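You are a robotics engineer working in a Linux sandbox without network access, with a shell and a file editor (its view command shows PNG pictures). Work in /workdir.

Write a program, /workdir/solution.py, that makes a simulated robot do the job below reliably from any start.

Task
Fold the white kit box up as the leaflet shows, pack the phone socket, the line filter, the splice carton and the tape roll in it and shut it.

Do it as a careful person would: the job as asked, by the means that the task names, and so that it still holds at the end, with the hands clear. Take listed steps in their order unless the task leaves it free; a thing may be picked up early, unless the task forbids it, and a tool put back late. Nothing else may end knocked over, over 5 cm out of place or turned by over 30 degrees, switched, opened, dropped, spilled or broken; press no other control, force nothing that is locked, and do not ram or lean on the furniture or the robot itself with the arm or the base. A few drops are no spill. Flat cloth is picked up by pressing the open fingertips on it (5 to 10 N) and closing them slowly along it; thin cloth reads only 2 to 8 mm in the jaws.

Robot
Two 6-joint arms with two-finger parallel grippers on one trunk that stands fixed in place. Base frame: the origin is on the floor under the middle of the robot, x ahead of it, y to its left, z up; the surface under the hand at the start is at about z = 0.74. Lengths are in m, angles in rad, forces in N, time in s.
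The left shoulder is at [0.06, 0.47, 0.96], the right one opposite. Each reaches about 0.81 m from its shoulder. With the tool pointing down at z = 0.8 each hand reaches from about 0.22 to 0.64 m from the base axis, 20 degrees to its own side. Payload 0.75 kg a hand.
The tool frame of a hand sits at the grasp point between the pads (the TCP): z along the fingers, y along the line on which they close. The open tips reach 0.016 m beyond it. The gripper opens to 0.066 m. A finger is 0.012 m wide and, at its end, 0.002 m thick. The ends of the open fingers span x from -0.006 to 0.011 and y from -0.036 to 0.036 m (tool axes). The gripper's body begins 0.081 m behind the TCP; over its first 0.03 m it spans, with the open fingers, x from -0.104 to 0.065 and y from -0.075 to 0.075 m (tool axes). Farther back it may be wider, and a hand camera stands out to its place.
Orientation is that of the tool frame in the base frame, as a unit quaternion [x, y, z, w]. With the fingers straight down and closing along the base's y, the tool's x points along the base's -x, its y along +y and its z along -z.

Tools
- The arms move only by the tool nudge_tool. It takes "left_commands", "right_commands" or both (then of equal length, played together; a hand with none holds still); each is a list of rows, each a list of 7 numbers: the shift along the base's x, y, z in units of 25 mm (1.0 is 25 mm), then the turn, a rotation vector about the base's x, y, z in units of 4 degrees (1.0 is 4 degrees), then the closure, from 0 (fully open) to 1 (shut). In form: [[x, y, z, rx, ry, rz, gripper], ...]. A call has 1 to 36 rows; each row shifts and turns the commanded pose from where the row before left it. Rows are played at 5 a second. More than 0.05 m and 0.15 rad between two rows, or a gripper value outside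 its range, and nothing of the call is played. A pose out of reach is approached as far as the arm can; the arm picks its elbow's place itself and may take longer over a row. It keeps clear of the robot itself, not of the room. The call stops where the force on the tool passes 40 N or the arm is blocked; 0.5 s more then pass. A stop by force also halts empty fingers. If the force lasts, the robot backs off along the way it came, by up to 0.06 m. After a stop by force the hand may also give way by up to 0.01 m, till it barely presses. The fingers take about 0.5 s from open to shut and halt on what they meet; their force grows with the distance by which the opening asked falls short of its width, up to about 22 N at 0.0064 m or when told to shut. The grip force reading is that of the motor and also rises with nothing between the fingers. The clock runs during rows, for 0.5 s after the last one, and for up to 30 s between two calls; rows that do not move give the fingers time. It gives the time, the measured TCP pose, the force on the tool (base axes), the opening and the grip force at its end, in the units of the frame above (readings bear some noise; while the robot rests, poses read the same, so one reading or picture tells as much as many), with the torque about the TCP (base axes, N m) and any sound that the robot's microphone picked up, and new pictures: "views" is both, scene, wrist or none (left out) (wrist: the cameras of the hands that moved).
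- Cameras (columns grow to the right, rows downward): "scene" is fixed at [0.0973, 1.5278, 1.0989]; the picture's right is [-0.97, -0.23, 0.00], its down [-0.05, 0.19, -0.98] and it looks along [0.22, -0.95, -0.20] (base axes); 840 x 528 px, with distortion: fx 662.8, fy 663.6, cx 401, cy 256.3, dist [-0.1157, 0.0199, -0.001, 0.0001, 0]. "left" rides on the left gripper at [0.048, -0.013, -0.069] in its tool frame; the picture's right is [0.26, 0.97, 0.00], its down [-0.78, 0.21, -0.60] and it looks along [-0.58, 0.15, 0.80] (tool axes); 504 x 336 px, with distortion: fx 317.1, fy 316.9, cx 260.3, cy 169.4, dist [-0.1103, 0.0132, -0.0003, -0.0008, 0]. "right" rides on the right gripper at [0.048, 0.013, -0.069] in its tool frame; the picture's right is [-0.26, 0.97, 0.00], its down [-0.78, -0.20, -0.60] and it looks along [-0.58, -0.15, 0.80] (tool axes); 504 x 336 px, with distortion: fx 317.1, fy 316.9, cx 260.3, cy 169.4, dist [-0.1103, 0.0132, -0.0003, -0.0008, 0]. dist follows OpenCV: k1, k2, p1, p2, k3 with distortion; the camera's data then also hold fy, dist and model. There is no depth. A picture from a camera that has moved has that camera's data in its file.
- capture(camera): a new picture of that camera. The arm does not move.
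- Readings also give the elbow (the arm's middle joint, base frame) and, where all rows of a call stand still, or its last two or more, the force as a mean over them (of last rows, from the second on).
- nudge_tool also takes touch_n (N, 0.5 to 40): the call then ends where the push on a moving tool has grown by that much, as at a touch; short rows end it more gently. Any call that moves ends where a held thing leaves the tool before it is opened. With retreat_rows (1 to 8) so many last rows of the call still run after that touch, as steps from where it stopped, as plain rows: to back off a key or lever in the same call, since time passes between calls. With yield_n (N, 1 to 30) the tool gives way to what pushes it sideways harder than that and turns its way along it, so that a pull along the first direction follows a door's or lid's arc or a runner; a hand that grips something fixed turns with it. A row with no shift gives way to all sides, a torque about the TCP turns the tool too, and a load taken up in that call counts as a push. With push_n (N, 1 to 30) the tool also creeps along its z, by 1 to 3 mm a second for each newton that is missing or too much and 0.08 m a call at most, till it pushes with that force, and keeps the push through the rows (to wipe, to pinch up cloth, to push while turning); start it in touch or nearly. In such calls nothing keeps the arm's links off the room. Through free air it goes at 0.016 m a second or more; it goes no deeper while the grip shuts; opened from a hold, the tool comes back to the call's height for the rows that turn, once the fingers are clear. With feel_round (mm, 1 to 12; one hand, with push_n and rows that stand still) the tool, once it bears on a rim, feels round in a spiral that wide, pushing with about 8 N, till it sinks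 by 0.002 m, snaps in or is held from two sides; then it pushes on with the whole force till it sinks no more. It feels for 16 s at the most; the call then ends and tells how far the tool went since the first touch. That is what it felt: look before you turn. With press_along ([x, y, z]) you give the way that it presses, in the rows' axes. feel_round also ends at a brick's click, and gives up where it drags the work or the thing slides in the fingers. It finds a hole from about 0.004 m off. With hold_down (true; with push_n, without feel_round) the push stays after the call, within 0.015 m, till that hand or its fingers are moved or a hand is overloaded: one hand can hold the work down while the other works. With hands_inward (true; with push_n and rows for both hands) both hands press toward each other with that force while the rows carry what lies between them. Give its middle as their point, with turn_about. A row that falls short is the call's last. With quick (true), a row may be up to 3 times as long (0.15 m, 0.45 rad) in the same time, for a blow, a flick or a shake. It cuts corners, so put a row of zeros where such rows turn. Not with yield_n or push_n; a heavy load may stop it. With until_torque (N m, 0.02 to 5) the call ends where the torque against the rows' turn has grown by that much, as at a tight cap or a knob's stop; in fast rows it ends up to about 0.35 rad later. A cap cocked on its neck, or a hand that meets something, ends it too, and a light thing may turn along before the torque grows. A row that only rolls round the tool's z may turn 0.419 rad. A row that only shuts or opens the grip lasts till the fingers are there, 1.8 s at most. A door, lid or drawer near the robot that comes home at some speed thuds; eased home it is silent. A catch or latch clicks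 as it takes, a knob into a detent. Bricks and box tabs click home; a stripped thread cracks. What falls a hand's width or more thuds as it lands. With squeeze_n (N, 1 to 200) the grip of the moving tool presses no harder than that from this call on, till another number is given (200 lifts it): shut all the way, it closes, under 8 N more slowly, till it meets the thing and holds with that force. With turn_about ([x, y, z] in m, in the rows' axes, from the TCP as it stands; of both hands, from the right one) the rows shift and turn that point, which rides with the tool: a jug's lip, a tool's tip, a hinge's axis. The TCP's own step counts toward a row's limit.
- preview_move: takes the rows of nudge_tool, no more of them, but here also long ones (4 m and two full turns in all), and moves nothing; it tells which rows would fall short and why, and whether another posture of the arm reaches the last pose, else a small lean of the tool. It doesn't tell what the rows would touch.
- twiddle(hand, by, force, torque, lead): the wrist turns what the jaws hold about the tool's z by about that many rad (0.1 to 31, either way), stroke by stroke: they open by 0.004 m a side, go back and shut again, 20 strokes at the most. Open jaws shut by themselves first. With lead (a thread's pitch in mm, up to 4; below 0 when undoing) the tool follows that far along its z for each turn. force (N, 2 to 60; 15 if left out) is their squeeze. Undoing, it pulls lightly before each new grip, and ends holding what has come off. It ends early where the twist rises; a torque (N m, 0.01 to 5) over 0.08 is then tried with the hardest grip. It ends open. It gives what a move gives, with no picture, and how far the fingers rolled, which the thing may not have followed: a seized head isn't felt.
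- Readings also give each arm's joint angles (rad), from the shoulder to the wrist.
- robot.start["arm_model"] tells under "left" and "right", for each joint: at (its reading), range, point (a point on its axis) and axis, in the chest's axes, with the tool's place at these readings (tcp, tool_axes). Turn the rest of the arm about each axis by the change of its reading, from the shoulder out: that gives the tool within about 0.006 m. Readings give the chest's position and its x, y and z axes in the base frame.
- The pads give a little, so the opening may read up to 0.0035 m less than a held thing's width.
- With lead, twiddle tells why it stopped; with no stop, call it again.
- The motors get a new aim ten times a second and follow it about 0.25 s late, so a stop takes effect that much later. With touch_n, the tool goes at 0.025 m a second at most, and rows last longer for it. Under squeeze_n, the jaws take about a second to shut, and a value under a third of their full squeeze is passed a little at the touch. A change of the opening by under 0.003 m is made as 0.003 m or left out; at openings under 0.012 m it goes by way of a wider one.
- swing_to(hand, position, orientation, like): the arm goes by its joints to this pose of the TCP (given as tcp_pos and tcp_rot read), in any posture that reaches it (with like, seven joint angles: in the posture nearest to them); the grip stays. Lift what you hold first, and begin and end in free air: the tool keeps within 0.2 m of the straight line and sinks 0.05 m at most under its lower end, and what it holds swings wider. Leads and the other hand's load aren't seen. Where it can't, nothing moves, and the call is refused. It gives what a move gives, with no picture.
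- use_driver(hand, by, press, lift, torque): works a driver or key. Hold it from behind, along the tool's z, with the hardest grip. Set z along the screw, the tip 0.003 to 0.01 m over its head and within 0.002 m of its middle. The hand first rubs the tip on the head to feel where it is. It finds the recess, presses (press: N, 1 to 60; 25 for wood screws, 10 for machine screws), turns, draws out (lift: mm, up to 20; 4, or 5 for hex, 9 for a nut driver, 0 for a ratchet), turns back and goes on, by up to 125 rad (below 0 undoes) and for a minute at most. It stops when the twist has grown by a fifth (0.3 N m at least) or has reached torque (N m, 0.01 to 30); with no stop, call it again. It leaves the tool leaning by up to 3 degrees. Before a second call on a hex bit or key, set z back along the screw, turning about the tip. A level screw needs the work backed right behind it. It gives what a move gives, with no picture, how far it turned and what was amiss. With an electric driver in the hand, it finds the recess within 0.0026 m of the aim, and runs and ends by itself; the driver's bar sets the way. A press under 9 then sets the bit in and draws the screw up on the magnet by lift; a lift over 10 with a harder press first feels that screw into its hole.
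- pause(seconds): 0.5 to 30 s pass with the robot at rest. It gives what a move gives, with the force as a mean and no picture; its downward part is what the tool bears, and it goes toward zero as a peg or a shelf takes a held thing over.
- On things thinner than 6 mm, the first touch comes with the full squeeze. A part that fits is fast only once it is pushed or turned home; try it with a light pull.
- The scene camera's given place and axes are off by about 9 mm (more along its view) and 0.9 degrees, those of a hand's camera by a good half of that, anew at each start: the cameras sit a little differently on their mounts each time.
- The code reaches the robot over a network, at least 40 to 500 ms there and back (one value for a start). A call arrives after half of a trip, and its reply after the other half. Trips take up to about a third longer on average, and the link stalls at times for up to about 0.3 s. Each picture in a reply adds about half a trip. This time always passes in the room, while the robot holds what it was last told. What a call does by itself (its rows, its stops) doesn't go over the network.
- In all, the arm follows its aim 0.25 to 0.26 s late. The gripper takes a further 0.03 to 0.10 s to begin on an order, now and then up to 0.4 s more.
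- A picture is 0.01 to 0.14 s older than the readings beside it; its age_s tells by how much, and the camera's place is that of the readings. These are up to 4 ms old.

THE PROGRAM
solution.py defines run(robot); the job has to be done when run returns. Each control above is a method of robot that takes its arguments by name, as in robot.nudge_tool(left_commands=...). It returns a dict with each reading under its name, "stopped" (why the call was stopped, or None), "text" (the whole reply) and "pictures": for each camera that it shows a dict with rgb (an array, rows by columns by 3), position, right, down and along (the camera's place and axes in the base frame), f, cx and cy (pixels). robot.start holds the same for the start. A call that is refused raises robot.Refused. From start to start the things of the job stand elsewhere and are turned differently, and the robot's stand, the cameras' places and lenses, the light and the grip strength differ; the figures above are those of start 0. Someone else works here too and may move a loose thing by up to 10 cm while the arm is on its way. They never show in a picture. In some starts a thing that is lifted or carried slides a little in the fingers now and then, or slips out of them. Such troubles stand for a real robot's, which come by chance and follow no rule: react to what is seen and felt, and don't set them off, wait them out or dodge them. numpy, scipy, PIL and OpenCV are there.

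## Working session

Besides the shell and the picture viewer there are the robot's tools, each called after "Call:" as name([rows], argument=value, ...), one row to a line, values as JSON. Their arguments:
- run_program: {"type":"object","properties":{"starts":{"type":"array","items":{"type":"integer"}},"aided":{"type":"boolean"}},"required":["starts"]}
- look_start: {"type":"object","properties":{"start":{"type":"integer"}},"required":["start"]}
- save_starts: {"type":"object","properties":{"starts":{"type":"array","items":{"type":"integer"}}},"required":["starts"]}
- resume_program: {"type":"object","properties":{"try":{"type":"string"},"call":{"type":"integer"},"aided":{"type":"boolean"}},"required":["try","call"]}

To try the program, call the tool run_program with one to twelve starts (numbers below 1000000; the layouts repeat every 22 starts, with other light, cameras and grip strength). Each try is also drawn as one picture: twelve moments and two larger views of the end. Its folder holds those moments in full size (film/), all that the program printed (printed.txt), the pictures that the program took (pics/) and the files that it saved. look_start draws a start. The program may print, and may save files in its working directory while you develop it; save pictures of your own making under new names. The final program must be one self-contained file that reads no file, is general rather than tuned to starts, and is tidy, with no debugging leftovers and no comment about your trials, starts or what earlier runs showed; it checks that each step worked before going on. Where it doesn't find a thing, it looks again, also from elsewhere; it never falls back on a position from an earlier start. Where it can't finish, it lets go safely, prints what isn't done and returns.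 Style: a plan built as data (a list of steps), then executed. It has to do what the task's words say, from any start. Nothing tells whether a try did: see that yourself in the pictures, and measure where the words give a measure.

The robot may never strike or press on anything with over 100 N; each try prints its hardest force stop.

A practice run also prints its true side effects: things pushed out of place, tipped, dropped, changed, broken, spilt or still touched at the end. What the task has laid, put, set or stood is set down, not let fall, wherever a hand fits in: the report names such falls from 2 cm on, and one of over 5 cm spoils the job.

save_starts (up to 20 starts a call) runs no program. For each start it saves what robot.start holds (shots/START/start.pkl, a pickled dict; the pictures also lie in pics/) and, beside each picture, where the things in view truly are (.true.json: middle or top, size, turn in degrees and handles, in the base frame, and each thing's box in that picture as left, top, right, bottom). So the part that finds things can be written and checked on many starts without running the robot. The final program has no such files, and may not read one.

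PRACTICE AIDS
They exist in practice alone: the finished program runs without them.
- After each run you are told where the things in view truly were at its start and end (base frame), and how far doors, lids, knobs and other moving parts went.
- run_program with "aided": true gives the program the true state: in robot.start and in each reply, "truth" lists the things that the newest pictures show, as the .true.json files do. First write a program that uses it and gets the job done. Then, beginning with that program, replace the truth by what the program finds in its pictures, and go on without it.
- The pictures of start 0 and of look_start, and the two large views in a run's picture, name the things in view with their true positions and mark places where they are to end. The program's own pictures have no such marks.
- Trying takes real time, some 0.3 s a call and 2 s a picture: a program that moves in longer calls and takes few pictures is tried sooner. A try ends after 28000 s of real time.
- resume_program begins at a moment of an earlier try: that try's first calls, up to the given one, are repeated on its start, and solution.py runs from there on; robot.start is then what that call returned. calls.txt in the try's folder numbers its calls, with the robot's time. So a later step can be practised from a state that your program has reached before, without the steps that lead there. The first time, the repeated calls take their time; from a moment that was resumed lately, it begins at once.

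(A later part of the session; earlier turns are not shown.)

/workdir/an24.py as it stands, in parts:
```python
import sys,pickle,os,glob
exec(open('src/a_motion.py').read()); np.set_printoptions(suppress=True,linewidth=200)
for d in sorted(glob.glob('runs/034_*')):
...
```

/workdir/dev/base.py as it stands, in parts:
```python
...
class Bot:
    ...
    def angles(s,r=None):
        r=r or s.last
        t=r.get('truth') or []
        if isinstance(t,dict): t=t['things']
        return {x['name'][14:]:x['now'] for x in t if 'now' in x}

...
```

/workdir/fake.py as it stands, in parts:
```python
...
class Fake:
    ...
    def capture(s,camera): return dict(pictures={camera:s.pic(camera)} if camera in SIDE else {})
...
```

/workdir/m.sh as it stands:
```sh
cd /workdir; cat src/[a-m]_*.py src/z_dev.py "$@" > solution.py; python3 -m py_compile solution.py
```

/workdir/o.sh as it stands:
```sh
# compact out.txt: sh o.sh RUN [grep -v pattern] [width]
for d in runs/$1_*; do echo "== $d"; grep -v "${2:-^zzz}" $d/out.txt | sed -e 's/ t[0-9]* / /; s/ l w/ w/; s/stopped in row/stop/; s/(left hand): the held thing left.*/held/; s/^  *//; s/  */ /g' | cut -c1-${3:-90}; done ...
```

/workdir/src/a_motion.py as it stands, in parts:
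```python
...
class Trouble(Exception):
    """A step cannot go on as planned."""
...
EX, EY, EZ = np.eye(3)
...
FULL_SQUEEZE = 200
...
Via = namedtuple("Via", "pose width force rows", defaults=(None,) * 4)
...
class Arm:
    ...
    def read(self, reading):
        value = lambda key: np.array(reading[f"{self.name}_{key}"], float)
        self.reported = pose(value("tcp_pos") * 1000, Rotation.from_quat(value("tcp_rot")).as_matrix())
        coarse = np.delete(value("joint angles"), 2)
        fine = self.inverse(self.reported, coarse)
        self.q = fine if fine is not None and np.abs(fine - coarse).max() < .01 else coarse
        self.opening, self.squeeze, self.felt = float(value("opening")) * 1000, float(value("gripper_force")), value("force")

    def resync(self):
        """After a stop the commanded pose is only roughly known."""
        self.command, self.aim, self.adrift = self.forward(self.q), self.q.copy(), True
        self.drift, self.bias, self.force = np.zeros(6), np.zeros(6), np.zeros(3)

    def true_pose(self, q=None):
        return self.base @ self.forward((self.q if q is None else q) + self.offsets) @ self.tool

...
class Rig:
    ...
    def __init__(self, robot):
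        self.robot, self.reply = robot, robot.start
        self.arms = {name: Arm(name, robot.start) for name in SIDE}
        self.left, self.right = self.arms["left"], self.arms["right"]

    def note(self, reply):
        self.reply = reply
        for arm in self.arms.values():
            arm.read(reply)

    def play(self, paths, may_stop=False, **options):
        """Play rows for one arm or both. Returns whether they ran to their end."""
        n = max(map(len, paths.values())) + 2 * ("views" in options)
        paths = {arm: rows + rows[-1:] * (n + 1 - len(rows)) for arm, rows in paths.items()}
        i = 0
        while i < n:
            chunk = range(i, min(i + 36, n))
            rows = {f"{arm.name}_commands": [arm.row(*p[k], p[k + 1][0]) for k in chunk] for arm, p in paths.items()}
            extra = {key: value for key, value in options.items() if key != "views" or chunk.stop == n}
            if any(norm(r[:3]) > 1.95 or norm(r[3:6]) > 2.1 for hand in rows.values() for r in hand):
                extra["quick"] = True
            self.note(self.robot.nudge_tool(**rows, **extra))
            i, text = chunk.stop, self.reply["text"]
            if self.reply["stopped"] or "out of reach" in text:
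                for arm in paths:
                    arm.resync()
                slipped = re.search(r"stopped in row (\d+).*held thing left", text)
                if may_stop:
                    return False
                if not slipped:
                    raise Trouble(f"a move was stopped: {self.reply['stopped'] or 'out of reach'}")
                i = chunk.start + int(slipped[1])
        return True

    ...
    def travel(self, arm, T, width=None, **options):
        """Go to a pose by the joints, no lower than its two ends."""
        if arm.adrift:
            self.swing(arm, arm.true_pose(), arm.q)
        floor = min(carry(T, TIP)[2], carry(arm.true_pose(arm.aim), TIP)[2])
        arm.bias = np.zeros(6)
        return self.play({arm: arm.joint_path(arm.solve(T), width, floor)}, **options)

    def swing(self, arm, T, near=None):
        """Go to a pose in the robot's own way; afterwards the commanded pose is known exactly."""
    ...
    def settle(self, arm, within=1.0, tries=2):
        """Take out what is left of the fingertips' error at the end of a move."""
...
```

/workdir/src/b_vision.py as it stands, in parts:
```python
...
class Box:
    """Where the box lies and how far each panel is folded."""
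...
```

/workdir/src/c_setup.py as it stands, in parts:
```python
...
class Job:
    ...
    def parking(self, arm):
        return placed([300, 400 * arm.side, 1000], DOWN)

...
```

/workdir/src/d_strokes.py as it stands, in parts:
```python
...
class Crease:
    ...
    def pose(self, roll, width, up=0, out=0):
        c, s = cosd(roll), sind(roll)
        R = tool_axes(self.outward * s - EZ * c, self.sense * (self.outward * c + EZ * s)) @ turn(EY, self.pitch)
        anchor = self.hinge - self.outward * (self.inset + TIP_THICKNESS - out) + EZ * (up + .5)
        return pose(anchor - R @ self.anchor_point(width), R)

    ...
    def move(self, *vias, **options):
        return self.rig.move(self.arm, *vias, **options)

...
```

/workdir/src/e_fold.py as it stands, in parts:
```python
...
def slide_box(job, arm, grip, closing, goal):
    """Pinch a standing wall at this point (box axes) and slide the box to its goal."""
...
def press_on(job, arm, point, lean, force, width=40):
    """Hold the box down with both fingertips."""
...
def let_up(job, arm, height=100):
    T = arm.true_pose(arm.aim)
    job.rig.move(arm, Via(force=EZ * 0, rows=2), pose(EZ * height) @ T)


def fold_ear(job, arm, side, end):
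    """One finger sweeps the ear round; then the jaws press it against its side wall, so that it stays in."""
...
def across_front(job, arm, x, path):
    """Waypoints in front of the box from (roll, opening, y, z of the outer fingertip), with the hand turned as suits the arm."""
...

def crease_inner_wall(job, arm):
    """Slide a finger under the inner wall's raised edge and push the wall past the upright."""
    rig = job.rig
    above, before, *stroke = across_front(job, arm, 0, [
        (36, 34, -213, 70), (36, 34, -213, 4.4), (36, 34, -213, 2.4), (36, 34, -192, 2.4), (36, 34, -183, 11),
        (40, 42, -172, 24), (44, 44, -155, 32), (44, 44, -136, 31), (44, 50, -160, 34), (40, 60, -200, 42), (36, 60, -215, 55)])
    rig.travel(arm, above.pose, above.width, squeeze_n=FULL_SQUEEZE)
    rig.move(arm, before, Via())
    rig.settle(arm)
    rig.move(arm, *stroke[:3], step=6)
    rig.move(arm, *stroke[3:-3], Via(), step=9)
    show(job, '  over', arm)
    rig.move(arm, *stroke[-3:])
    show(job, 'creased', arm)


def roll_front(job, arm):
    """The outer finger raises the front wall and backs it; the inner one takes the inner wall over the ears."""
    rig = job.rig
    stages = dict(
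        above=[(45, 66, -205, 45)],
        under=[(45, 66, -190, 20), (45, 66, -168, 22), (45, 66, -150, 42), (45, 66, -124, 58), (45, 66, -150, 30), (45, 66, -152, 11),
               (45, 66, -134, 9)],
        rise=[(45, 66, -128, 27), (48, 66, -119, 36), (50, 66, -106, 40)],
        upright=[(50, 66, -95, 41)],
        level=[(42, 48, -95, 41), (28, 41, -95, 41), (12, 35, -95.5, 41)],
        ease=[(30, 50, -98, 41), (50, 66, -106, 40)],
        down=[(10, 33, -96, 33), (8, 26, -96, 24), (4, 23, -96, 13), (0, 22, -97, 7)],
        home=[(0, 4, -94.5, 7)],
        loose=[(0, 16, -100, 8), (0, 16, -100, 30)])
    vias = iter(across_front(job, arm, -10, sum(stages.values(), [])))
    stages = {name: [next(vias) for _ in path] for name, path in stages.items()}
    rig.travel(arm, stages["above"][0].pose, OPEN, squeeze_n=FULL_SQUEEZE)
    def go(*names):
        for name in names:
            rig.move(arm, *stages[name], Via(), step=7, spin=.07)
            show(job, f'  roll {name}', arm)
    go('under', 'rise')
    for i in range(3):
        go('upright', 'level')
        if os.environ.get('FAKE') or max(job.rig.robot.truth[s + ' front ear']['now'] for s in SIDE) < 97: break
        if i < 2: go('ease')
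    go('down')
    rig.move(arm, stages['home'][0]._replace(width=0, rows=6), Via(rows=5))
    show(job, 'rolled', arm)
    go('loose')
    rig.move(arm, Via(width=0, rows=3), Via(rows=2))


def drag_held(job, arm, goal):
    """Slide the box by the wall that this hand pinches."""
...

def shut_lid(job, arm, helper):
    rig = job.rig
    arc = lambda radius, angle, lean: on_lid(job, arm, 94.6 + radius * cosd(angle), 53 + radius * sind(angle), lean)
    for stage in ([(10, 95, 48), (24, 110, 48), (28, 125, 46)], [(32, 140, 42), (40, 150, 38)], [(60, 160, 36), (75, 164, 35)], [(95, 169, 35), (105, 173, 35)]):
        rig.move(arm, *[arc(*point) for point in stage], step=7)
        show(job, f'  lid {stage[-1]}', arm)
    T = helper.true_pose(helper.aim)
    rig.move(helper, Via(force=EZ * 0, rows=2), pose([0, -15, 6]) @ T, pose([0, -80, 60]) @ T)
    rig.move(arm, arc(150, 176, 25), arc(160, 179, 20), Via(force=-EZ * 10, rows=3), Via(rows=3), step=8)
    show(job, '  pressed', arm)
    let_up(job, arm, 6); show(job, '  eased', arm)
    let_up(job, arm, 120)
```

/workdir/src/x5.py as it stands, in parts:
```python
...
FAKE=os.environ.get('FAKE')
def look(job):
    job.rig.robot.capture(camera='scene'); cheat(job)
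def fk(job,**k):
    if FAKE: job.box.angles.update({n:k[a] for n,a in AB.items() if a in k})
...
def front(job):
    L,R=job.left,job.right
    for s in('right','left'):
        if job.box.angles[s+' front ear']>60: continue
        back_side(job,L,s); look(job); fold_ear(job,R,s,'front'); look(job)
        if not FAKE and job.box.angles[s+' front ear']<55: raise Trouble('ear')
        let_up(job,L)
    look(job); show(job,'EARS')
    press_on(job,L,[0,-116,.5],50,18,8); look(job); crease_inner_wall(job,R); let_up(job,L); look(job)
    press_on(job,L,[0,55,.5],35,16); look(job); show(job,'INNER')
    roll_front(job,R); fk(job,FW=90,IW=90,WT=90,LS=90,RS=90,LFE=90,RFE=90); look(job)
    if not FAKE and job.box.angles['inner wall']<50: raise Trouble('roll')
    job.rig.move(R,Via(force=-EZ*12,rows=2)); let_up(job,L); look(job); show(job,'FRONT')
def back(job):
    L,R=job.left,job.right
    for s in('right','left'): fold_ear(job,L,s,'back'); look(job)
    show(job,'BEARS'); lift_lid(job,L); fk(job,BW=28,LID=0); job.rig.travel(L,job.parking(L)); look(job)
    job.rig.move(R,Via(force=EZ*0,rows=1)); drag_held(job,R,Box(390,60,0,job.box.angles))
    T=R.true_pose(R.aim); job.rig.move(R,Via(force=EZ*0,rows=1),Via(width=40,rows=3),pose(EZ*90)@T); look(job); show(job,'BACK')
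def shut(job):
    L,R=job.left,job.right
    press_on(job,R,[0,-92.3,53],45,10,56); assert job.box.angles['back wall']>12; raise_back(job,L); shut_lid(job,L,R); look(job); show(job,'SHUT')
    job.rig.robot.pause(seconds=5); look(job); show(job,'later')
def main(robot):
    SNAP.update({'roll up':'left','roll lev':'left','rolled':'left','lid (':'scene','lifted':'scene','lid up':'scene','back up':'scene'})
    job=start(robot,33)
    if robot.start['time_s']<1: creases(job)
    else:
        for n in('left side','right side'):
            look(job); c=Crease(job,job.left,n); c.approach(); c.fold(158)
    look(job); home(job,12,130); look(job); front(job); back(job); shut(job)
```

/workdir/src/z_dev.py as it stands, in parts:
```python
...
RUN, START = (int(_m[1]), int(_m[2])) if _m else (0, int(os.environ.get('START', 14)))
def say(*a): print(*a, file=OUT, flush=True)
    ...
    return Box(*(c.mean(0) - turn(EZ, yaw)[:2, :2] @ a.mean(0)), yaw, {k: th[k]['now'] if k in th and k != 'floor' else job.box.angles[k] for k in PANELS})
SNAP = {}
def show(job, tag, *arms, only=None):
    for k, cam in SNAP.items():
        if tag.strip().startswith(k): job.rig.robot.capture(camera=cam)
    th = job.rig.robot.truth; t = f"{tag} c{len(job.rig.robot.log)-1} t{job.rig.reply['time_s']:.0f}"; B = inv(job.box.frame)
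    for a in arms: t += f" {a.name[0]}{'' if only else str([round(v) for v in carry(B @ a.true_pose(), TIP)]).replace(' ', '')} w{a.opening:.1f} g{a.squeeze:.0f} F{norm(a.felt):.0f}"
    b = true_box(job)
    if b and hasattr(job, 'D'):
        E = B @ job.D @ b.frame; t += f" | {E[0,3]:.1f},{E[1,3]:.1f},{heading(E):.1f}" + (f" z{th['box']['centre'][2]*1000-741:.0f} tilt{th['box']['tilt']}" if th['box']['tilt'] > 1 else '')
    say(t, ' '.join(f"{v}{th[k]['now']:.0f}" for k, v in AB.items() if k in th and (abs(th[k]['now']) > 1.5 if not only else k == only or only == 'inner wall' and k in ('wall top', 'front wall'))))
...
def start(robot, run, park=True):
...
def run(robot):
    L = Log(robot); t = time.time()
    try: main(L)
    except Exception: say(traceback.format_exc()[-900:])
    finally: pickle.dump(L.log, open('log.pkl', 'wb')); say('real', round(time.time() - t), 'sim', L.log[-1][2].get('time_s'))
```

```bash
cd /workdir && python3 - <<'E'
s=open('src/e_fold.py').read()
a=s.index('def crease_inner_wall'); b=s.index('def roll_front')
s=s[:a]+'''def scoop(job, arm, path):
    """Slide a finger under the inner wall's raised edge, then follow this path there and back."""
    rig = job.rig
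    above, before, *stroke = across_front(job, arm, 0, [(36, 34, -213, 70), (36, 34, -213, 4.4), (36, 34, -213, 2.4),
                                                        (36, 34, -192, 2.4), (36, 34, -183, 11), *path, (36, 60, -215, 50)])
    rig.travel(arm, above.pose, above.width, squeeze_n=FULL_SQUEEZE)
    rig.move(arm, before, Via())
    rig.settle(arm)
    rig.move(arm, *stroke[:3], step=6)
    rig.move(arm, *stroke[3:-3], Via(), step=9)
    show(job, '  over', arm)
    rig.move(arm, *stroke[-3:])
    show(job, 'scooped', arm)


def scoop_front(job, arm):
    scoop(job, arm, [(36, 50, -165, 24), (36, 62, -145, 48), (36, 66, -123, 62), (36, 66, -145, 50), (36, 66, -185, 46)])


def crease_inner_wall(job, arm):
    scoop(job, arm, [(40, 42, -172, 24), (44, 44, -155, 32), (44, 44, -134, 31), (44, 50, -160, 34), (40, 60, -200, 42)])


'''+s[b:]
a=s.index("        under=["); b=s.index("        rise=[")
s=s[:a]+"        under=[(45, 66, -175, 12), (45, 66, -158, 3.5), (45, 66, -138, 3.5), (45, 66, -132, 12)],\n"+s[b:]
open('src/e_fold.py','w').write(s)
s=open('src/x5.py').read()
s=s.replace("        let_up(job,L)\n    look(job); show(job,'EARS')","        if s=='left': scoop_front(job,R)\n        let_up(job,L)\n    look(job); show(job,'EARS')").replace("[0,-116,.5]","[0,-110,.5]")
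open('src/x5.py','w').write(s)
E
sh m.sh src/x5.py && python3 fake.py 14 | grep 'way\|~\|real\|Trouble\|Error'
```

```text
  way (0, False) 0.44
  way (0, False) 0.44
  way (-28, False) 0.2
real 3 sim None
```

Call:
resume_program(try="038_start14", call=310, aided=true)

```text
start 14: the program ran to its end; ended at 886 s after 112 calls; force stops 0; side effects: none; picture: runs/048_start14/film.png
truly, at the start (base frame, m): white kit box middle [0.421, 0.092, 0.741], turned 6.0 degrees; phone socket middle [0.322, -0.235, 0.752], turned -99.0 degrees; white kit box inside top [0.421, 0.093, 0.742], turned 6.0 degrees; line filter middle [0.441, -0.206, 0.751], turned -88.0 degrees; splice carton middle [0.549, -0.219, 0.752], turned -80.0 degrees; tape roll middle [0.652, -0.23, 0.749], turned -173.0 degrees; white kit box inner wall middle [0.44, -0.084, 0.741], turned to -0.0 degrees (shut 90.0, open 0.0); white kit box left side middle [0.304, 0.079, 0.741], turned to 0.0 degrees (shut 90.0, open 0.0); white kit box wall top middle [0.437, -0.057, 0.741], turned to -0.0 degrees (shut 90.0, open 0.0); white kit box left front ear middle [0.318, -0.041, 0.741], turned to -0.0 degrees (shut 90.0, open 0.0); white kit box front wall middle [0.434, -0.028, 0.741], turned to -0.0 degrees (shut 90.0, open 0.0); white kit box left back ear middle [0.292, 0.199, 0.741], turned to 0.0 degrees (shut 90.0, open 0.0); white kit box back wall middle [0.408, 0.212, 0.741], turned to -0.0 degrees (shut 90.0, open 0.0); white kit box right front ear middle [0.55, -0.017, 0.741], turned to -0.0 degrees (shut 90.0, open 0.0); white kit box left lid wing middle [0.287, 0.32, 0.741], turned to 0.0 degrees (shut 90.0, open 0.0); white kit box right side middle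 [0.537, 0.104, 0.741], turned to 0.0 degrees (shut 90.0, open 0.0)
truly, at the end (base frame, m): white kit box middle [0.341, 0.045, 0.741], turned 9.0 degrees; white kit box inside top [0.34, 0.046, 0.742], turned 9.0 degrees; line filter middle [0.441, -0.206, 0.751], turned -88.0 degrees; splice carton middle [0.549, -0.219, 0.752], turned -80.0 degrees; tape roll middle [0.652, -0.23, 0.749], turned -173.0 degrees; white kit box right side middle [0.434, 0.059, 0.767], turned to 83.2 degrees (shut 90.0, open 0.0); white kit box left back ear middle [0.223, 0.148, 0.765], turned to -10.4 degrees (shut 90.0, open 0.0); white kit box right front ear middle [0.42, -0.041, 0.77], turned to 81.0 degrees (shut 90.0, open 0.0); white kit box front wall middle [0.358, -0.067, 0.76], turned to 45.4 degrees (shut 90.0, open 0.0); white kit box inner wall middle [0.358, -0.067, 0.801], turned to 45.0 degrees (shut 90.0, open 0.0); white kit box wall top middle [0.361, -0.085, 0.781], turned to 45.2 degrees (shut 90.0, open 0.0); white kit box left side middle [0.246, 0.03, 0.767], turned to 79.9 degrees (shut 90.0, open 0.0); white kit box left front ear middle [0.289, -0.063, 0.771], turned to 77.9 degrees (shut 90.0, open 0.0); white kit box back wall middle [0.322, 0.164, 0.741], turned to -0.0 degrees (shut 90.0, open 0.0); white kit box left lid wing middle [0.217, 0.27, 0.762], turned to 87.8 degrees (shut 90.0, open 0.0); white kit box right back ear middle [0.416, 0.178, 0.766], turned to -1.5 degrees (shut 90.0, open 0.0)
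truly, parts that move: white kit box inner wall turns from 90 (shut) to 0 (open) degrees: -0 at the start, -0 to 87.1 on the way, 45 at the end; white kit box left side turns from 90 (shut) to 0 (open) degrees: 0 at the start, 0 to 149.7 on the way, 79.9 at the end; white kit box wall top turns from 90 (shut) to 0 (open) degrees: -0 at the start, -0 to 80.2 on the way, 45.2 at the end; white kit box left front ear turns from 90 (shut) to 0 (open) degrees: -0 at the start, -8.7 to 136.4 on the way, 77.9 at the end; white kit box front wall turns from 90 (shut) to 0 (open) degrees: -0 at the start, -0.1 to 88.1 on the way, 45.4 at the end; white kit box left back ear turns from 90 (shut) to 0 (open) degrees: 0 at the start, -27.7 to 0 on the way, -10.4 at the end; white kit box back wall turns from 90 (shut) to 0 (open) degrees: -0 at the start, -0.8 to 0.2 on the way, -0 at the end; white kit box right front ear turns from 90 (shut) to 0 (open) degrees: -0 at the start, -30.2 to 133.2 on the way, 81 at the end
```

```bash
cd /workdir && sh o.sh 048 'held c\|way\|~\|\^\|File' 130 | tail -n +12 | sed 's/LBE-[0-9]* RBE-[0-9]*//'
```

```text
over c58 r[3,-97,83] w66.0 g1 F13 | 1.0,1.0,0.6 LS71 RS73 LFE78 RFE79  FW61 IW13 LW88
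scooped c59 r[0,-189,69] w59.7 g0 F11 | 1.0,1.0,0.6 LS71 RS73 LFE69 RFE67  FW27 IW9 LW88
EARS c61 | -0.0,0.0,-0.0 LS71 RS73 LFE69 RFE67  FW27 IW9
over c73 r[6,-120,47] w43.0 g1 F14 | 0.0,0.0,-0.0 LS71 RS73 LFE69 RFE67  IW24
scooped c74 r[2,-190,68] w59.8 g0 F11 | 0.0,0.0,-0.0 LS71 RS73 LFE69 RFE67  IW11
INNER c82 | 0.0,-0.0,0.0 LS71 RS73 LFE69 RFE67  FW9 WT42 IW11
roll under c84 r[-9,-110,36] w65.9 g0 F6 | 0.6,-0.0,0.2 LS71 RS73 LFE69 RFE67  FW26 WT42 IW10
roll rise c85 r[-9,-89,64] w66.0 g0 F13 | 0.6,-0.0,0.2 LS69 RS73 LFE82 RFE83  FW70 WT42 IW10
roll upright c87 r[-7,-78,65] w66.0 g0 F14 | 0.6,-0.0,0.2 LS69 RS73 LFE93 RFE92  FW84 WT38 IW10
roll level c89 r[-6,-70,64] w38.8 g10 F17 | 0.6,-0.0,0.2 LS78 RS81 LFE98 RFE93  FW82 WT66 IW8
roll ease c90 r[-5,-84,79] w64.9 g0 F11 | 0.6,-0.0,0.2 LS83 RS83 LFE85 RFE85  FW64 WT80 IW16
roll upright c92 r[-5,-70,79] w65.0 g0 F13 | 0.6,-0.0,0.2 LS85 RS85 LFE103 RFE103  FW78 WT80 IW15
roll level c94 r[-5,-73,60] w33.4 g0 F12 | 0.6,-0.0,0.2 LS87 RS87 LFE88 RFE88  FW77 WT80 IW18
roll down c95 r[-4,-68,50] w23.2 g1 F29 | 0.6,0.2,0.1 LS92 RS92 LFE94 RFE94  FW83 WT75 IW42
rolled c97 r[-7,-78,34] w0.0 g25 F10 | 0.6,-0.0,0.2 LS91 RS89 LFE90 RFE90  FW88 WT64 IW87
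roll loose c98 r[-14,-79,41] w14.4 g0 F18 | -2.8,-5.3,-0.8 LS90 RS89 LFE90 RFE90  FW88 WT69 IW82
FRONT c103 | -0.0,0.0,-0.0 LS89 RS89 LFE89 RFE89  FW87 WT68 IW68
swept 22 8 c106 l[85,65,31] w45.6 g0 F9 | -42.5,-40.9,5.9 LS80 RS83 LFE78 RFE81 FW46 WT45 IW45 RW94
pressed c107 l[89,65,29] w10.0 g0 F8 | -42.5,-40.9,5.9 LS80 RS83 LFE78 RFE81 FW46 WT45 IW45 RW94
right back ear c109 l[83,116,91] w51.6 g0 F5 | -44.9,-40.8,6.5 LS80 RS83 LFE78 RFE81 FW45 WT45 IW45 RW94
! 112 left hand out of reach, approached as far as the arm can: row 1 (row 1: the arm would meet the robot's body; short by 0.004 
try: main(L)
look(job); home(job,12,130); look(job); front(job); back(job); shut(job)
for s in('right','left'): fold_ear(job,L,s,'back'); look(job)
rig.move(arm, at(R, *sweep[0]), Via())
return self.play({arm: arm.path(vias, step, spin)}, **options)
raise Trouble(f"a move was stopped: {self.reply['stopped'] or 'out of reach'}")
<run_path>.Trouble: a move was stopped: out of reach

real 279 sim 886.3
12:58:06
```

```bash
cd /workdir && python3 - <<'E'
s=open('src/e_fold.py').read()
a=s.index("        rise=["); b=s.index("        down=[")
s=s[:a]+'''        rise=[(46, 66, -128, 27), (52, 66, -119, 36), (58, 66, -106, 39)],
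        upright=[(60, 66, -92, 41)],
        narrow=[(60, 46, -92, 41)],
        level=[(40, 45, -93, 41), (26, 41, -94, 40), (12, 35, -95.5, 40)],
        ease=[(30, 42, -96, 40), (58, 48, -96, 40), (58, 66, -97, 40), (58, 66, -105, 39)],
'''+s[b:]
s=s.replace("go('upright', 'level')","go('upright', 'narrow', 'level')").replace("(44, 44, -134, 31), (44, 50, -160, 34)","(46, 44, -138, 32), (48, 44, -127, 26), (44, 50, -160, 34)")
open('src/e_fold.py','w').write(s)
s=open('src/x5.py').read()
s=s.replace("job.box.angles['inner wall']<50: raise","job.box.angles['inner wall']+job.box.angles['wall top']<165: raise").replace("[0,-110,.5]","[0,-106,.5]").replace("'roll up':'left','roll lev':'left',","")
open('src/x5.py','w').write(s)
E
sh m.sh src/x5.py && python3 fake.py 14 | grep 'way\|~\|real\|Trouble\|Error'
```

```text
  way (0, False) 0.44
  way (0, False) 0.44
  way (-28, False) 0.2
real 3 sim None
```

Call:
resume_program(try="038_start14", call=310, aided=true)

```text
start 14: the program ran to its end; ended at 912 s after 116 calls; force stops 0; side effects: kit box front is still touched; kit box inner is still touched; picture: runs/049_start14/film.png
truly, at the start (base frame, m): white kit box middle [0.421, 0.092, 0.741], turned 6.0 degrees; phone socket middle [0.322, -0.235, 0.752], turned -99.0 degrees; white kit box inside top [0.421, 0.093, 0.742], turned 6.0 degrees; line filter middle [0.441, -0.206, 0.751], turned -88.0 degrees; splice carton middle [0.549, -0.219, 0.752], turned -80.0 degrees; tape roll middle [0.652, -0.23, 0.749], turned -173.0 degrees; white kit box inner wall middle [0.44, -0.084, 0.741], turned to -0.0 degrees (shut 90.0, open 0.0); white kit box left side middle [0.304, 0.079, 0.741], turned to 0.0 degrees (shut 90.0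, open 0.0); white kit box wall top middle [0.437, -0.057, 0.741], turned to -0.0 degrees (shut 90.0, open 0.0); white kit box left front ear middle [0.318, -0.041, 0.741], turned to -0.0 degrees (shut 90.0, open 0.0); white kit box front wall middle [0.434, -0.028, 0.741], turned to -0.0 degrees (shut 90.0, open 0.0); white kit box left back ear middle [0.292, 0.199, 0.741], turned to 0.0 degrees (shut 90.0, open 0.0); white kit box back wall middle [0.408, 0.212, 0.741], turned to -0.0 degrees (shut 90.0, open 0.0); white kit box right front ear middle [0.55, -0.017, 0.741], turned to -0.0 degrees (shut 90.0, open 0.0); white kit box left lid wing middle [0.287, 0.32, 0.741], turned to 0.0 degrees (shut 90.0, open 0.0); white kit box right side middle [0.537, 0.104, 0.741], turned to 0.0 degrees (shut 90.0, open 0.0)
truly, at the end (base frame, m): white kit box middle [0.388, 0.134, 0.741], turned 0.0 degrees; phone socket middle [0.322, -0.235, 0.752], turned -99.0 degrees; white kit box inside top [0.388, 0.135, 0.742], turned 0.0 degrees; splice carton middle [0.549, -0.219, 0.752], turned -80.0 degrees; tape roll middle [0.652, -0.23, 0.749], turned -173.0 degrees; white kit box wall top middle [0.388, 0.042, 0.793], turned to 89.4 degrees (shut 90.0, open 0.0); white kit box inner wall middle [0.388, 0.044, 0.768], turned to 91.1 degrees (shut 90.0, open 0.0); white kit box front wall middle [0.388, 0.039, 0.767], turned to 89.5 degrees (shut 90.0, open 0.0); white kit box right front ear middle [0.45, 0.041, 0.767], turned to 89.6 degrees (shut 90.0, open 0.0); white kit box left back ear middle [0.326, 0.226, 0.766], turned to 90.8 degrees (shut 90.0, open 0.0); white kit box left side middle [0.298, 0.135, 0.767], turned to 91.4 degrees (shut 90.0, open 0.0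); white kit box right side middle [0.48, 0.133, 0.767], turned to 89.2 degrees (shut 90.0, open 0.0); white kit box back wall middle [0.389, 0.255, 0.741], turned to -0.2 degrees (shut 90.0, open 0.0); white kit box left lid wing middle [0.302, 0.376, 0.762], turned to 90.5 degrees (shut 90.0, open 0.0); white kit box right back ear middle [0.452, 0.225, 0.767], turned to 92.0 degrees (shut 90.0, open 0.0); white kit box lid middle [0.39, 0.372, 0.741], turned to 0.2 degrees (shut 90.0, open 0.0)
truly, parts that move: white kit box inner wall turns from 90 (shut) to 0 (open) degrees: -0 at the start, -0 to 103.6 on the way, 91.1 at the end; white kit box left side turns from 90 (shut) to 0 (open) degrees: 0 at the start, 0 to 149.9 on the way, 91.4 at the end; white kit box wall top turns from 90 (shut) to 0 (open) degrees: -0 at the start, -0 to 101.3 on the way, 89.4 at the end; white kit box left front ear turns from 90 (shut) to 0 (open) degrees: -0 at the start, -8.6 to 135.2 on the way, 89.6 at the end; white kit box front wall turns from 90 (shut) to 0 (open) degrees: -0 at the start, -0.1 to 91 on the way, 89.5 at the end; white kit box left back ear turns from 90 (shut) to 0 (open) degrees: 0 at the start, -27.7 to 172 on the way, 90.8 at the end; white kit box back wall turns from 90 (shut) to 0 (open) degrees: -0 at the start, -1.5 to 1.1 on the way, -0.2 at the end; white kit box right front ear turns from 90 (shut) to 0 (open) degrees: -0 at the start, -32.4 to 135.5 on the way, 89.6 at the end
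```

```bash
cd /workdir && sh o.sh 049 'held c\|way\|~\|\^\|File' 130 | tail -n +15 | sed 's/LBE-[0-9]* RBE-[0-9]*//'
```

```text
over c70 r[6,-116,42] w45.1 g0 F12 | 0.0,0.0,-0.0 LS70 RS74 LFE69 RFE69  IW23
scooped c71 r[-1,-189,69] w60.2 g0 F10 | 0.0,0.0,-0.0 LS70 RS74 LFE68 RFE68  IW11
INNER c79 | -0.0,-0.0,0.0 LS70 RS74 LFE68 RFE68  FW9 WT50 IW11
roll under c81 r[-8,-111,36] w66.0 g0 F6 | 0.2,0.2,0.0 LS70 RS74 LFE68 RFE68  FW26 WT50 IW10
roll rise c82 r[-8,-91,66] w66.0 g0 F3 | 0.2,0.4,0.0 LS69 RS74 LFE82 RFE84  FW71 WT49 IW10
roll upright c83 r[-6,-80,69] w66.0 g0 F12 | 0.2,0.4,0.0 LS69 RS74 LFE100 RFE97  FW88 WT42 IW10
roll narrow c84 r[-9,-84,61] w46.2 g0 F3 | 0.2,0.4,0.0 LS71 RS76 LFE101 RFE98  FW89 WT40 IW9
roll level c85 r[-8,-77,50] w35.5 g2 F12 | 0.2,0.8,0.2 LS86 RS86 LFE103 RFE100  FW91 WT63 IW28
roll ease c86 r[-9,-88,66] w66.0 g0 F13 | 0.2,0.8,0.2 LS82 RS86 LFE87 RFE88  FW76 WT51 IW12
roll upright c87 r[-7,-77,69] w66.0 g0 F12 | 0.2,0.8,0.2 LS82 RS86 LFE97 RFE93  FW91 WT47 IW12
roll narrow c88 r[-7,-84,61] w46.5 g1 F4 | 0.2,1.8,0.2 LS82 RS86 LFE93 RFE89  FW88 WT47 IW11
roll level c89 r[-8,-78,47] w34.7 g0 F13 | 0.2,1.8,0.2 LS88 RS88 LFE94 RFE94  FW90 WT77 IW20
! 90 stop 8 (right hand): the held thing left the tool; the commanded pose is now the measured one
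roll down c90 r[-6,-83,13] w21.6 g2 F5 | 0.4,1.8,0.2 LS90 RS90 LFE90 RFE90  FW90 WT101 IW58
rolled c92 r[-5,-89,20] w5.5 g33 F17 | 2.1,3.8,-0.3 LS89 RS89 LFE90 RFE90  FW90 WT77 IW104
roll loose c93 r[-4,-89,44] w15.5 g0 F12 | 2.1,3.0,-0.3 LS89 RS89 LFE90 RFE90  FW90 WT80 IW99
! 96 heard: click, click
FRONT c98 | 0.0,0.0,-0.0 LS89 RS89 RFE90  FW90 WT88 IW91
swept 22 8 c101 l[93,56,45] w46.0 g0 F10 | -1.8,-1.6,0.6 LS89 RS89 RFE90 LBE-9 RBE156 FW90 WT88 IW91 RW94
pressed c102 l[94,54,45] w10.3 g1 F11 | 1.9,-2.4,-1.2 LS89 RS89 RFE90 LBE-9 RBE172 FW90 WT88 IW91 RW94
right back ear c104 l[90,104,106] w51.7 g0 F6 | 1.6,-2.7,-1.2 LS89 RS89 RFE90 RBE92 FW90 WT88 IW91 RW94
swept 22 8 c108 l[-74,54,46] w46.3 g0 F6 | 6.3,-2.5,-3.4 LS92 RS89 RFE90 LBE145 RBE92 FW90 WT89 IW91 LW88
pressed c109 l[-78,55,47] w9.1 g0 F9 | 6.1,-2.5,-3.5 LS92 RS89 RFE90 LBE172 RBE92 FW90 WT89 IW91 LW88
left back ear c111 l[-73,105,107] w52.4 g0 F5 | 5.1,-2.1,-3.0 LS91 RS89 RFE90 LBE91 RBE92 FW90 WT89 IW91 LW88
BEARS c112 | 0.0,0.0,-0.0 LS91 RS89 RFE90 LBE91 RBE92 FW90 WT89 IW91 LW88
! 115 stop 7 held
! 116 left hand out of reach, approached as far as the arm can: row 7 (row 7: the arm would meet the other arm; short by 0.011 m a
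e 1201, in run
try: main(L)
look(job); home(job,12,130); look(job); front(job); back(job); shut(job)
show(job,'BEARS'); lift_lid(job,L); fk(job,BW=28,LID=0); job.rig.travel(L,job.parking(L)); look(job)
rig.move(arm, *rising, Via(), step=14)
return self.play({arm: arm.path(vias, step, spin)}, **options)
raise Trouble(f"a move was stopped: {self.reply['stopped'] or 'out of reach'}")
<run_path>.Trouble: a move was stopped: out of reach

real 361 sim 912.2
13:06:14
```

```bash
cd /workdir && python3 - <<'E'
s=open('src/a_motion.py').read()
s=s.replace('''                for arm in paths:
                    arm.resync()
''','''                for arm in self.arms.values():
                    if arm not in paths and arm.force.any():
                        paths[arm] = [(arm.aim, arm.width, arm.force)] * (n + 1)
                    arm.resync()
''')
s=s.replace('''        self.reply = reply
        for arm''','''        self.reply, self.clicks = reply, self.clicks + "".join(re.findall("heard:.*", reply["text"])).count("click")
        for arm''').replace("self.robot, self.reply = robot, robot.start","self.robot, self.reply, self.clicks = robot, robot.start, 0")
open('src/a_motion.py','w').write(s)
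s=open('src/e_fold.py').read()
s=s.replace('''    go('loose')
    rig.move(arm, Via(width=0, rows=3), Via(rows=2))
''','''    go('loose')
    rig.move(arm, Via(width=0, rows=3), Via(force=-EZ * 12, rows=2), Via(rows=2))
    show(job, f'clicks {rig.clicks}', arm)
    rig.move(arm, Via(force=EZ * 0, rows=2), Via(width=30, rows=2), *stages['off'])
''').replace("(0, 16, -100, 30)])","(0, 16, -100, 28)],\n        off=[(0, 30, -107, 30), (0, 30, -107, 85)])")
open('src/e_fold.py','w').write(s)
s=open('src/x5.py').read()
s=s.replace("job.rig.move(R,Via(force=-EZ*12,rows=2)); let_up(job,L); look(job);","let_up(job,L); look(job);")
s=s.replace("    for s in('right','left'): fold_ear(job,L,s,'back')","    press_on(job,R,[0,-92.3,53],45,12,56)\n    for s in('right','left'): fold_ear(job,L,s,'back')")
a=s.index("    job.rig.move(R,Via(force=EZ*0,rows=1)); drag"); b=s.index("def shut")
s=s[:a]+"    let_up(job,R,60); look(job); slide_box(job,R,[0,-92,30],EY,Box(390,30,0,job.box.angles)); look(job); show(job,'BACK')\n"+s[b:]
open('src/x5.py','w').write(s)
E
sh m.sh src/x5.py && python3 fake.py 14 | grep 'way\|~\|real\|Trouble\|Error'
```

```text
  way (0, False) 0.44
  way (0, False) 0.44
  way (-28, False) 0.2
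real 2 sim None
```

Call:
resume_program(try="038_start14", call=310, aided=true)

```text
start 14: the program ran to its end; ended at 877 s after 100 calls; force stops 0; side effects: kit box is still touched; picture: runs/050_start14/film.png
truly, at the start (base frame, m): white kit box middle [0.421, 0.092, 0.741], turned 6.0 degrees; phone socket middle [0.322, -0.235, 0.752], turned -99.0 degrees; white kit box inside top [0.421, 0.093, 0.742], turned 6.0 degrees; line filter middle [0.441, -0.206, 0.751], turned -88.0 degrees; splice carton middle [0.549, -0.219, 0.752], turned -80.0 degrees; tape roll middle [0.652, -0.23, 0.749], turned -173.0 degrees; white kit box inner wall middle [0.44, -0.084, 0.741], turned to -0.0 degrees (shut 90.0, open 0.0); white kit box left side middle [0.304, 0.079, 0.741], turned to 0.0 degrees (shut 90.0, open 0.0); white kit box wall top middle [0.437, -0.057, 0.741], turned to -0.0 degrees (shut 90.0, open 0.0); white kit box left front ear middle [0.318, -0.041, 0.741], turned to -0.0 degrees (shut 90.0, open 0.0); white kit box front wall middle [0.434, -0.028, 0.741], turned to -0.0 degrees (shut 90.0, open 0.0); white kit box left back ear middle [0.292, 0.199, 0.741], turned to 0.0 degrees (shut 90.0, open 0.0); white kit box back wall middle [0.408, 0.212, 0.741], turned to -0.0 degrees (shut 90.0, open 0.0); white kit box right front ear middle [0.55, -0.017, 0.741], turned to -0.0 degrees (shut 90.0, open 0.0); white kit box left lid wing middle [0.287, 0.32, 0.741], turned to 0.0 degrees (shut 90.0, open 0.0); white kit box right side middle [0.537, 0.104, 0.741], turned to 0.0 degrees (shut 90.0, open 0.0)
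truly, at the end (base frame, m): white kit box middle [0.387, 0.136, 0.741], turned 1.0 degrees; phone socket middle [0.322, -0.235, 0.752], turned -99.0 degrees; white kit box inside top [0.386, 0.137, 0.742], turned 1.0 degrees; line filter middle [0.441, -0.206, 0.751], turned -88.0 degrees; splice carton middle [0.549, -0.219, 0.752], turned -80.0 degrees; tape roll middle [0.652, -0.23, 0.749], turned -173.0 degrees; white kit box inner wall middle [0.389, 0.035, 0.794], turned to 59.1 degrees (shut 90.0, open 0.0); white kit box back wall middle [0.384, 0.257, 0.741], turned to 0.3 degrees (shut 90.0, open 0.0); white kit box wall top middle [0.389, 0.01, 0.784], turned to 51.1 degrees (shut 90.0, open 0.0); white kit box front wall middle [0.389, 0.025, 0.762], turned to 51.8 degrees (shut 90.0, open 0.0); white kit box left front ear middle [0.324, 0.04, 0.769], turned to 84.1 degrees (shut 90.0, open 0.0); white kit box left side middle [0.293, 0.134, 0.767], turned to 85.0 degrees (shut 90.0, open 0.0); white kit box right front ear middle [0.453, 0.042, 0.769], turned to 84.2 degrees (shut 90.0, open 0.0); white kit box right side middle [0.48, 0.138, 0.767], turned to 85.2 degrees (shut 90.0, open 0.0); white kit box left back ear middle [0.285, 0.253, 0.766], turned to -11.8 degrees (shut 90.0, open 0.0); white kit box right back ear middle [0.481, 0.258, 0.766], turned to -8.6 degrees (shut 90.0, open 0.0)
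truly, parts that move: white kit box inner wall turns from 90 (shut) to 0 (open) degrees: -0 at the start, -0 to 106.9 on the way, 59.1 at the end; white kit box left side turns from 90 (shut) to 0 (open) degrees: 0 at the start, 0 to 150.8 on the way, 85 at the end; white kit box wall top turns from 90 (shut) to 0 (open) degrees: -0 at the start, -0 to 100.9 on the way, 51.1 at the end; white kit box left front ear turns from 90 (shut) to 0 (open) degrees: -0 at the start, -11.9 to 136.1 on the way, 84.1 at the end; white kit box front wall turns from 90 (shut) to 0 (open) degrees: -0 at the start, -0.1 to 93 on the way, 51.8 at the end; white kit box left back ear turns from 90 (shut) to 0 (open) degrees: 0 at the start, -32.9 to 0 on the way, -11.8 at the end; white kit box back wall turns from 90 (shut) to 0 (open) degrees: -0 at the start, -0.9 to 0.3 on the way, 0.3 at the end; white kit box right front ear turns from 90 (shut) to 0 (open) degrees: -0 at the start, -26.7 to 134.7 on the way, 84.2 at the end
```

```bash
cd /workdir && sh o.sh 050 'held c\|way\|~\|\^\|File' 140 | tail -n +17 | sed 's/LBE-[0-9]* RBE-[0-9]*//; s/LFE90 RFE90//'
```

```text
INNER c83 | 0.0,0.0,-0.0 LS72 RS73 LFE70 RFE69  FW9 WT51 IW10
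roll under c85 r[-9,-110,36] w66.0 g0 F6 | -0.0,-0.2,-0.0 LS72 RS73 LFE70 RFE69  FW26 WT51 IW10
roll rise c86 r[-9,-92,66] w66.0 g0 F4 | -0.0,-0.2,-0.0 LS70 RS71 LFE82 RFE82  FW71 WT51 IW10
roll upright c87 r[-7,-80,69] w66.0 g0 F12 | -0.0,-0.2,-0.0 LS71 RS72 LFE102 RFE101  FW89 WT42 IW9
roll narrow c88 r[-9,-83,62] w46.1 g0 F5 | -0.0,-0.2,-0.0 LS72 RS73 LFE104 RFE103  FW91 WT40 IW9
roll level c89 r[-6,-75,58] w34.9 g0 F21 | -0.0,-0.2,-0.0 LS82 RS82 LFE109 RFE108  FW93 WT49 IW27
roll ease c90 r[-11,-87,68] w66.0 g0 F10 | -0.0,-0.2,-0.0 LS83 RS84 LFE88 RFE88  FW78 WT50 IW11
roll upright c91 r[-6,-78,69] w66.0 g0 F13 | -0.0,-0.2,-0.0 LS83 RS84 LFE97 RFE96  FW91 WT48 IW11
roll narrow c92 r[-7,-84,62] w45.8 g0 F4 | 0.0,0.2,0.2 LS82 RS82 LFE97 RFE97  FW90 WT48 IW11
roll level c93 r[-7,-78,49] w36.1 g0 F16 | 0.0,0.2,0.2 LS86 RS86 LFE97 RFE97  FW91 WT65 IW29
roll down c94 r[-4,-85,13] w21.0 g1 F16 | 0.6,0.2,0.3 LS90 RS90   FW90 WT101 IW59
rolled c96 r[-4,-92,14] w5.3 g33 F15 | 1.0,0.6,0.2 LS89 RS89   FW90 WT73 IW107
roll loose c97 r[-11,-94,24] w16.6 g1 F8 | 1.0,0.4,0.1 LS89 RS89   FW89 WT77 IW96
clicks 0 c98 r[-12,-93,26] w5.3 g33 F13 | 0.4,-0.4,-0.0 LS89 RS89   FW90 WT74 IW107
Traceback (most recent call last):
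try: main(L)
look(job); home(job,12,130); look(job); front(job); back(job); shut(job)
if not FAKE and job.box.angles['inner wall']+job.box.angles['wall top']<165: raise Trouble('roll')
<run_path>.Trouble: roll

real 262 sim None
13:12:58
```

```bash
cd /workdir && python3 - <<'E'
s=open('src/e_fold.py').read()
a=s.index("    rig.move(arm, stages['home'][0]"); b=s.index("    rig.move(arm, Via(force=EZ * 0, rows=2), Via(width=30")
s=s[:a]+"    click_tabs(job, arm, stages['home'][0].pose)\n"+s[b:]
s=s.replace("Via(width=30, rows=2), *stages['off'])","Via(width=30, rows=2), *stages['off'], squeeze_n=FULL_SQUEEZE)")
open('src/e_fold.py','w').write(s)
s=open('src/x5.py').read()
s=s[:s.index("def main")]+'''def click_tabs(job,arm,T):
    rig=job.rig
    def sh(t):
        th=rig.robot.truth; show(job,t,arm,only='none'); say('     ',[th[k]['now'] for k in('front wall','wall top','inner wall') if k in th],rig.clicks)
    def mv(t,*v,**k):
        if rig.clicks: return
        rig.move(arm,*v,**k); rig.robot.capture(camera='left'); sh(t)
    mv('slow8',Via(T,0,rows=6),Via(rows=6),squeeze_n=7.9)
    mv('press',Via(force=-EZ*12,rows=2),Via(rows=3))
    mv('full',Via(force=EZ*0,rows=1),Via(rows=4),squeeze_n=FULL_SQUEEZE)
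    mv('w12',Via(width=12,rows=2),Via(rows=2))
    mv('slow8',Via(width=0,rows=3),Via(rows=5),squeeze_n=6)
    mv('press',Via(force=-EZ*12,rows=2),Via(rows=3))
    mv('w12',Via(width=12,force=EZ*0,rows=2),Via(pose(EZ*36)@T),squeeze_n=FULL_SQUEEZE)
    mv('high',Via(width=0,rows=3),Via(rows=2))
    mv('press',Via(force=-EZ*14,rows=2),Via(rows=3))
    mv('press+',Via(force=-EZ*24,rows=2),Via(rows=3))
def main(robot):
    SNAP.update({'lid (':'scene','lifted':'scene','lid up':'scene','back up':'scene'})
    job=start(robot,33,park=False); L,R=job.left,job.right; rig=job.rig
    if FAKE: job.box=Box(390,130,0); rig.swing(R,job.parking(R)); rig.swing(L,job.parking(L))
    else: rig.swing(L,pose(EZ*40)@L.true_pose(),L.q); rig.swing(R,pose(EZ*20)@R.true_pose(),R.q)
    look(job); press_on(job,L,[0,55,.5],35,16)
    roll_front(job,R); fk(job,FW=90,IW=90,WT=90,LS=90,RS=90,LFE=90,RFE=90); look(job)
    if not FAKE and not rig.clicks: raise Trouble('roll')
    let_up(job,L); look(job); show(job,'FRONT')
    back(job); shut(job)
'''
open('src/x7.py','w').write(s)
s=open('src/z_dev.py').read()
if 'STATES' not in s:
    s=s.replace("    th = job.rig.robot.truth; t = f","    STATES[len(job.rig.robot.log) - 1] = pickle.dumps(({n: {k: getattr(a, k) for k in ('command', 'aim', 'width', 'force', 'drift', 'bias', 'adrift')} for n, a in job.rig.arms.items()}, vars(job.box), job.rig.clicks))\n    th = job.rig.robot.truth; t = f")
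    s=s.replace("SNAP = {}","SNAP = {}; STATES = {}\ndef reload_state(job, run, call):\n    arms, box, job.rig.clicks = pickle.loads(pickle.load(open(f'/workdir/runs/{run:03d}_start{START}/states.pkl', 'rb'))[call]); job.box = Box(**box)\n    for n, d in arms.items(): vars(job.rig.arms[n]).update(d)")
    s=s.replace("    finally: pickle.dump(L.log","    finally: pickle.dump(STATES, open('states.pkl', 'wb')); pickle.dump(L.log")
    open('src/z_dev.py','w').write(s)
E
sh m.sh src/x7.py && python3 fake.py 14 | grep 'way\|~\|real\|Trouble\|Error'; sed -n 390,396p runs/050_start14/calls.txt
```

```text
  way (-28, False) 0.2
real 1 sim None
390 837.8 s nudge_tool
391 838.8 s nudge_tool
392 840.1 s nudge_tool
393 840.2 s capture
394 841.6 s nudge_tool
395 845.4 s nudge_tool
396 847.6 s nudge_tool
```

Call:
resume_program(try="050_start14", call=393, aided=true)

```text
start 14: the program ran to its end; ended at 863 s after 14 calls; force stops 0; side effects: kit box is still touched; kit box roll is still touched; kit box inner is still touched; picture: runs/051_start14/film.png
truly, at the start (base frame, m): white kit box middle [0.421, 0.092, 0.741], turned 6.0 degrees; phone socket middle [0.322, -0.235, 0.752], turned -99.0 degrees; white kit box inside top [0.421, 0.093, 0.742], turned 6.0 degrees; line filter middle [0.441, -0.206, 0.751], turned -88.0 degrees; splice carton middle [0.549, -0.219, 0.752], turned -80.0 degrees; tape roll middle [0.652, -0.23, 0.749], turned -173.0 degrees; white kit box inner wall middle [0.44, -0.084, 0.741], turned to -0.0 degrees (shut 90.0, open 0.0); white kit box left side middle [0.304, 0.079, 0.741], turned to 0.0 degrees (shut 90.0, open 0.0); white kit box wall top middle [0.437, -0.057, 0.741], turned to -0.0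 degrees (shut 90.0, open 0.0); white kit box left front ear middle [0.318, -0.041, 0.741], turned to -0.0 degrees (shut 90.0, open 0.0); white kit box front wall middle [0.434, -0.028, 0.741], turned to -0.0 degrees (shut 90.0, open 0.0); white kit box left back ear middle [0.292, 0.199, 0.741], turned to 0.0 degrees (shut 90.0, open 0.0); white kit box back wall middle [0.408, 0.212, 0.741], turned to -0.0 degrees (shut 90.0, open 0.0); white kit box right front ear middle [0.55, -0.017, 0.741], turned to -0.0 degrees (shut 90.0, open 0.0); white kit box left lid wing middle [0.287, 0.32, 0.741], turned to 0.0 degrees (shut 90.0, open 0.0); white kit box right side middle [0.537, 0.104, 0.741], turned to 0.0 degrees (shut 90.0, open 0.0)
truly, at the end (base frame, m): white kit box middle [0.385, 0.138, 0.741], turned 1.0 degrees; phone socket middle [0.322, -0.235, 0.752], turned -99.0 degrees; white kit box inside top [0.385, 0.139, 0.742], turned 1.0 degrees; line filter middle [0.441, -0.206, 0.751], turned -88.0 degrees; tape roll middle [0.652, -0.23, 0.749], turned -173.0 degrees; white kit box inner wall middle [0.386, 0.075, 0.8], turned to 24.2 degrees (shut 90.0, open 0.0); white kit box wall top middle [0.387, 0.048, 0.794], turned to 52.2 degrees (shut 90.0, open 0.0); white kit box front wall middle [0.387, 0.045, 0.767], turned to 92.9 degrees (shut 90.0, open 0.0); white kit box back wall middle [0.382, 0.259, 0.741], turned to 0.1 degrees (shut 90.0, open 0.0); white kit box left front ear middle [0.319, 0.054, 0.77], turned to 109.1 degrees (shut 90.0, open 0.0); white kit box left side middle [0.29, 0.136, 0.767], turned to 82.1 degrees (shut 90.0, open 0.0); white kit box right side middle [0.479, 0.14, 0.767], turned to 82.1 degrees (shut 90.0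, open 0.0); white kit box right back ear middle [0.481, 0.26, 0.766], turned to -8.6 degrees (shut 90.0, open 0.0); white kit box left back ear middle [0.282, 0.255, 0.766], turned to -11.8 degrees (shut 90.0, open 0.0); white kit box lid middle [0.379, 0.376, 0.741], turned to -0.1 degrees (shut 90.0, open 0.0); white kit box right lid wing middle [0.465, 0.381, 0.762], turned to 94.0 degrees (shut 90.0, open 0.0)
truly, parts that move: white kit box inner wall turns from 90 (shut) to 0 (open) degrees: -0 at the start, -0 to 24.2 on the way, 24.2 at the end; white kit box left side turns from 90 (shut) to 0 (open) degrees: 0 at the start, 0 to 150.8 on the way, 82.1 at the end; white kit box wall top turns from 90 (shut) to 0 (open) degrees: -0 at the start, -0 to 104.8 on the way, 52.2 at the end; white kit box left front ear turns from 90 (shut) to 0 (open) degrees: -0 at the start, -0 to 109.1 on the way, 109.1 at the end; white kit box front wall turns from 90 (shut) to 0 (open) degrees: -0 at the start, -0.1 to 92.9 on the way, 92.9 at the end; white kit box left back ear turns from 90 (shut) to 0 (open) degrees: 0 at the start, -32.9 to 0 on the way, -11.8 at the end; white kit box back wall turns from 90 (shut) to 0 (open) degrees: -0 at the start, -0.9 to 0.2 on the way, 0.1 at the end; white kit box right front ear turns from 90 (shut) to 0 (open) degrees: -0 at the start, -26.7 to 134.7 on the way, 69.1 at the end
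```

```bash
cd /workdir && sh o.sh 051 'held c\|way\|~\|\^\|File' 140 | sed 's/LBE-[0-9]* RBE-[0-9]*//; s/LFE90 RFE90//'
```

```text
== runs/051_start14
roll under c10 r[-8,-110,36] w66.0 g0 F6 | -0.0,-0.2,0.0 LS72 RS73 LFE70  FW26 IW10 RW94
roll rise c11 r[-9,-92,67] w66.0 g0 F3 | 0.0,0.0,0.0 LS70 RS71 LFE82  FW71 IW10 RW94
roll upright c12 r[-7,-80,69] w66.0 g0 F12 | 0.0,0.0,0.0 LS71 RS72 LFE101  FW88 IW9 RW94
roll narrow c13 r[-9,-83,60] w46.2 g0 F4 | 0.0,0.0,0.0 LS72 RS73 LFE103  FW91 IW9 RW94
roll level c14 r[-5,-75,58] w35.1 g1 F18 | 0.0,0.0,0.0 LS82 RS82 LFE109  FW93 IW24 RW94
Traceback (most recent call last):
try: main(L)
roll_front(job,R); fk(job,FW=90,IW=90,WT=90,LS=90,RS=90,LFE=90,RFE=90); look(job)
if os.environ.get('FAKE') or max(job.rig.robot.truth[s + ' front ear']['now'] for s in SIDE) < 97: break
if os.environ.get('FAKE') or max(job.rig.robot.truth[s + ' front ear']['now'] for s in SIDE) < 97: break
KeyError: 'right front ear'

real 30 sim 862.8
13:19:32
```

```bash
cd /workdir && python3 - <<'E'
s=open('src/e_fold.py').read()
a=s.index("    for i in range(3):\n        go('upright'"); b=s.index("    click_tabs(")
s=s[:a]+"    go('upright', 'narrow', 'level', 'ease', 'upright', 'narrow', 'level', 'down')\n"+s[b:]
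open('src/e_fold.py','w').write(s)
s=open('src/x7.py').read()
s=s.replace("rig.robot.capture(camera='left'); sh(t)","sh(t)")
open('src/x7.py','w').write(s)
E
sh m.sh src/x7.py
```

```text
(no output)
```

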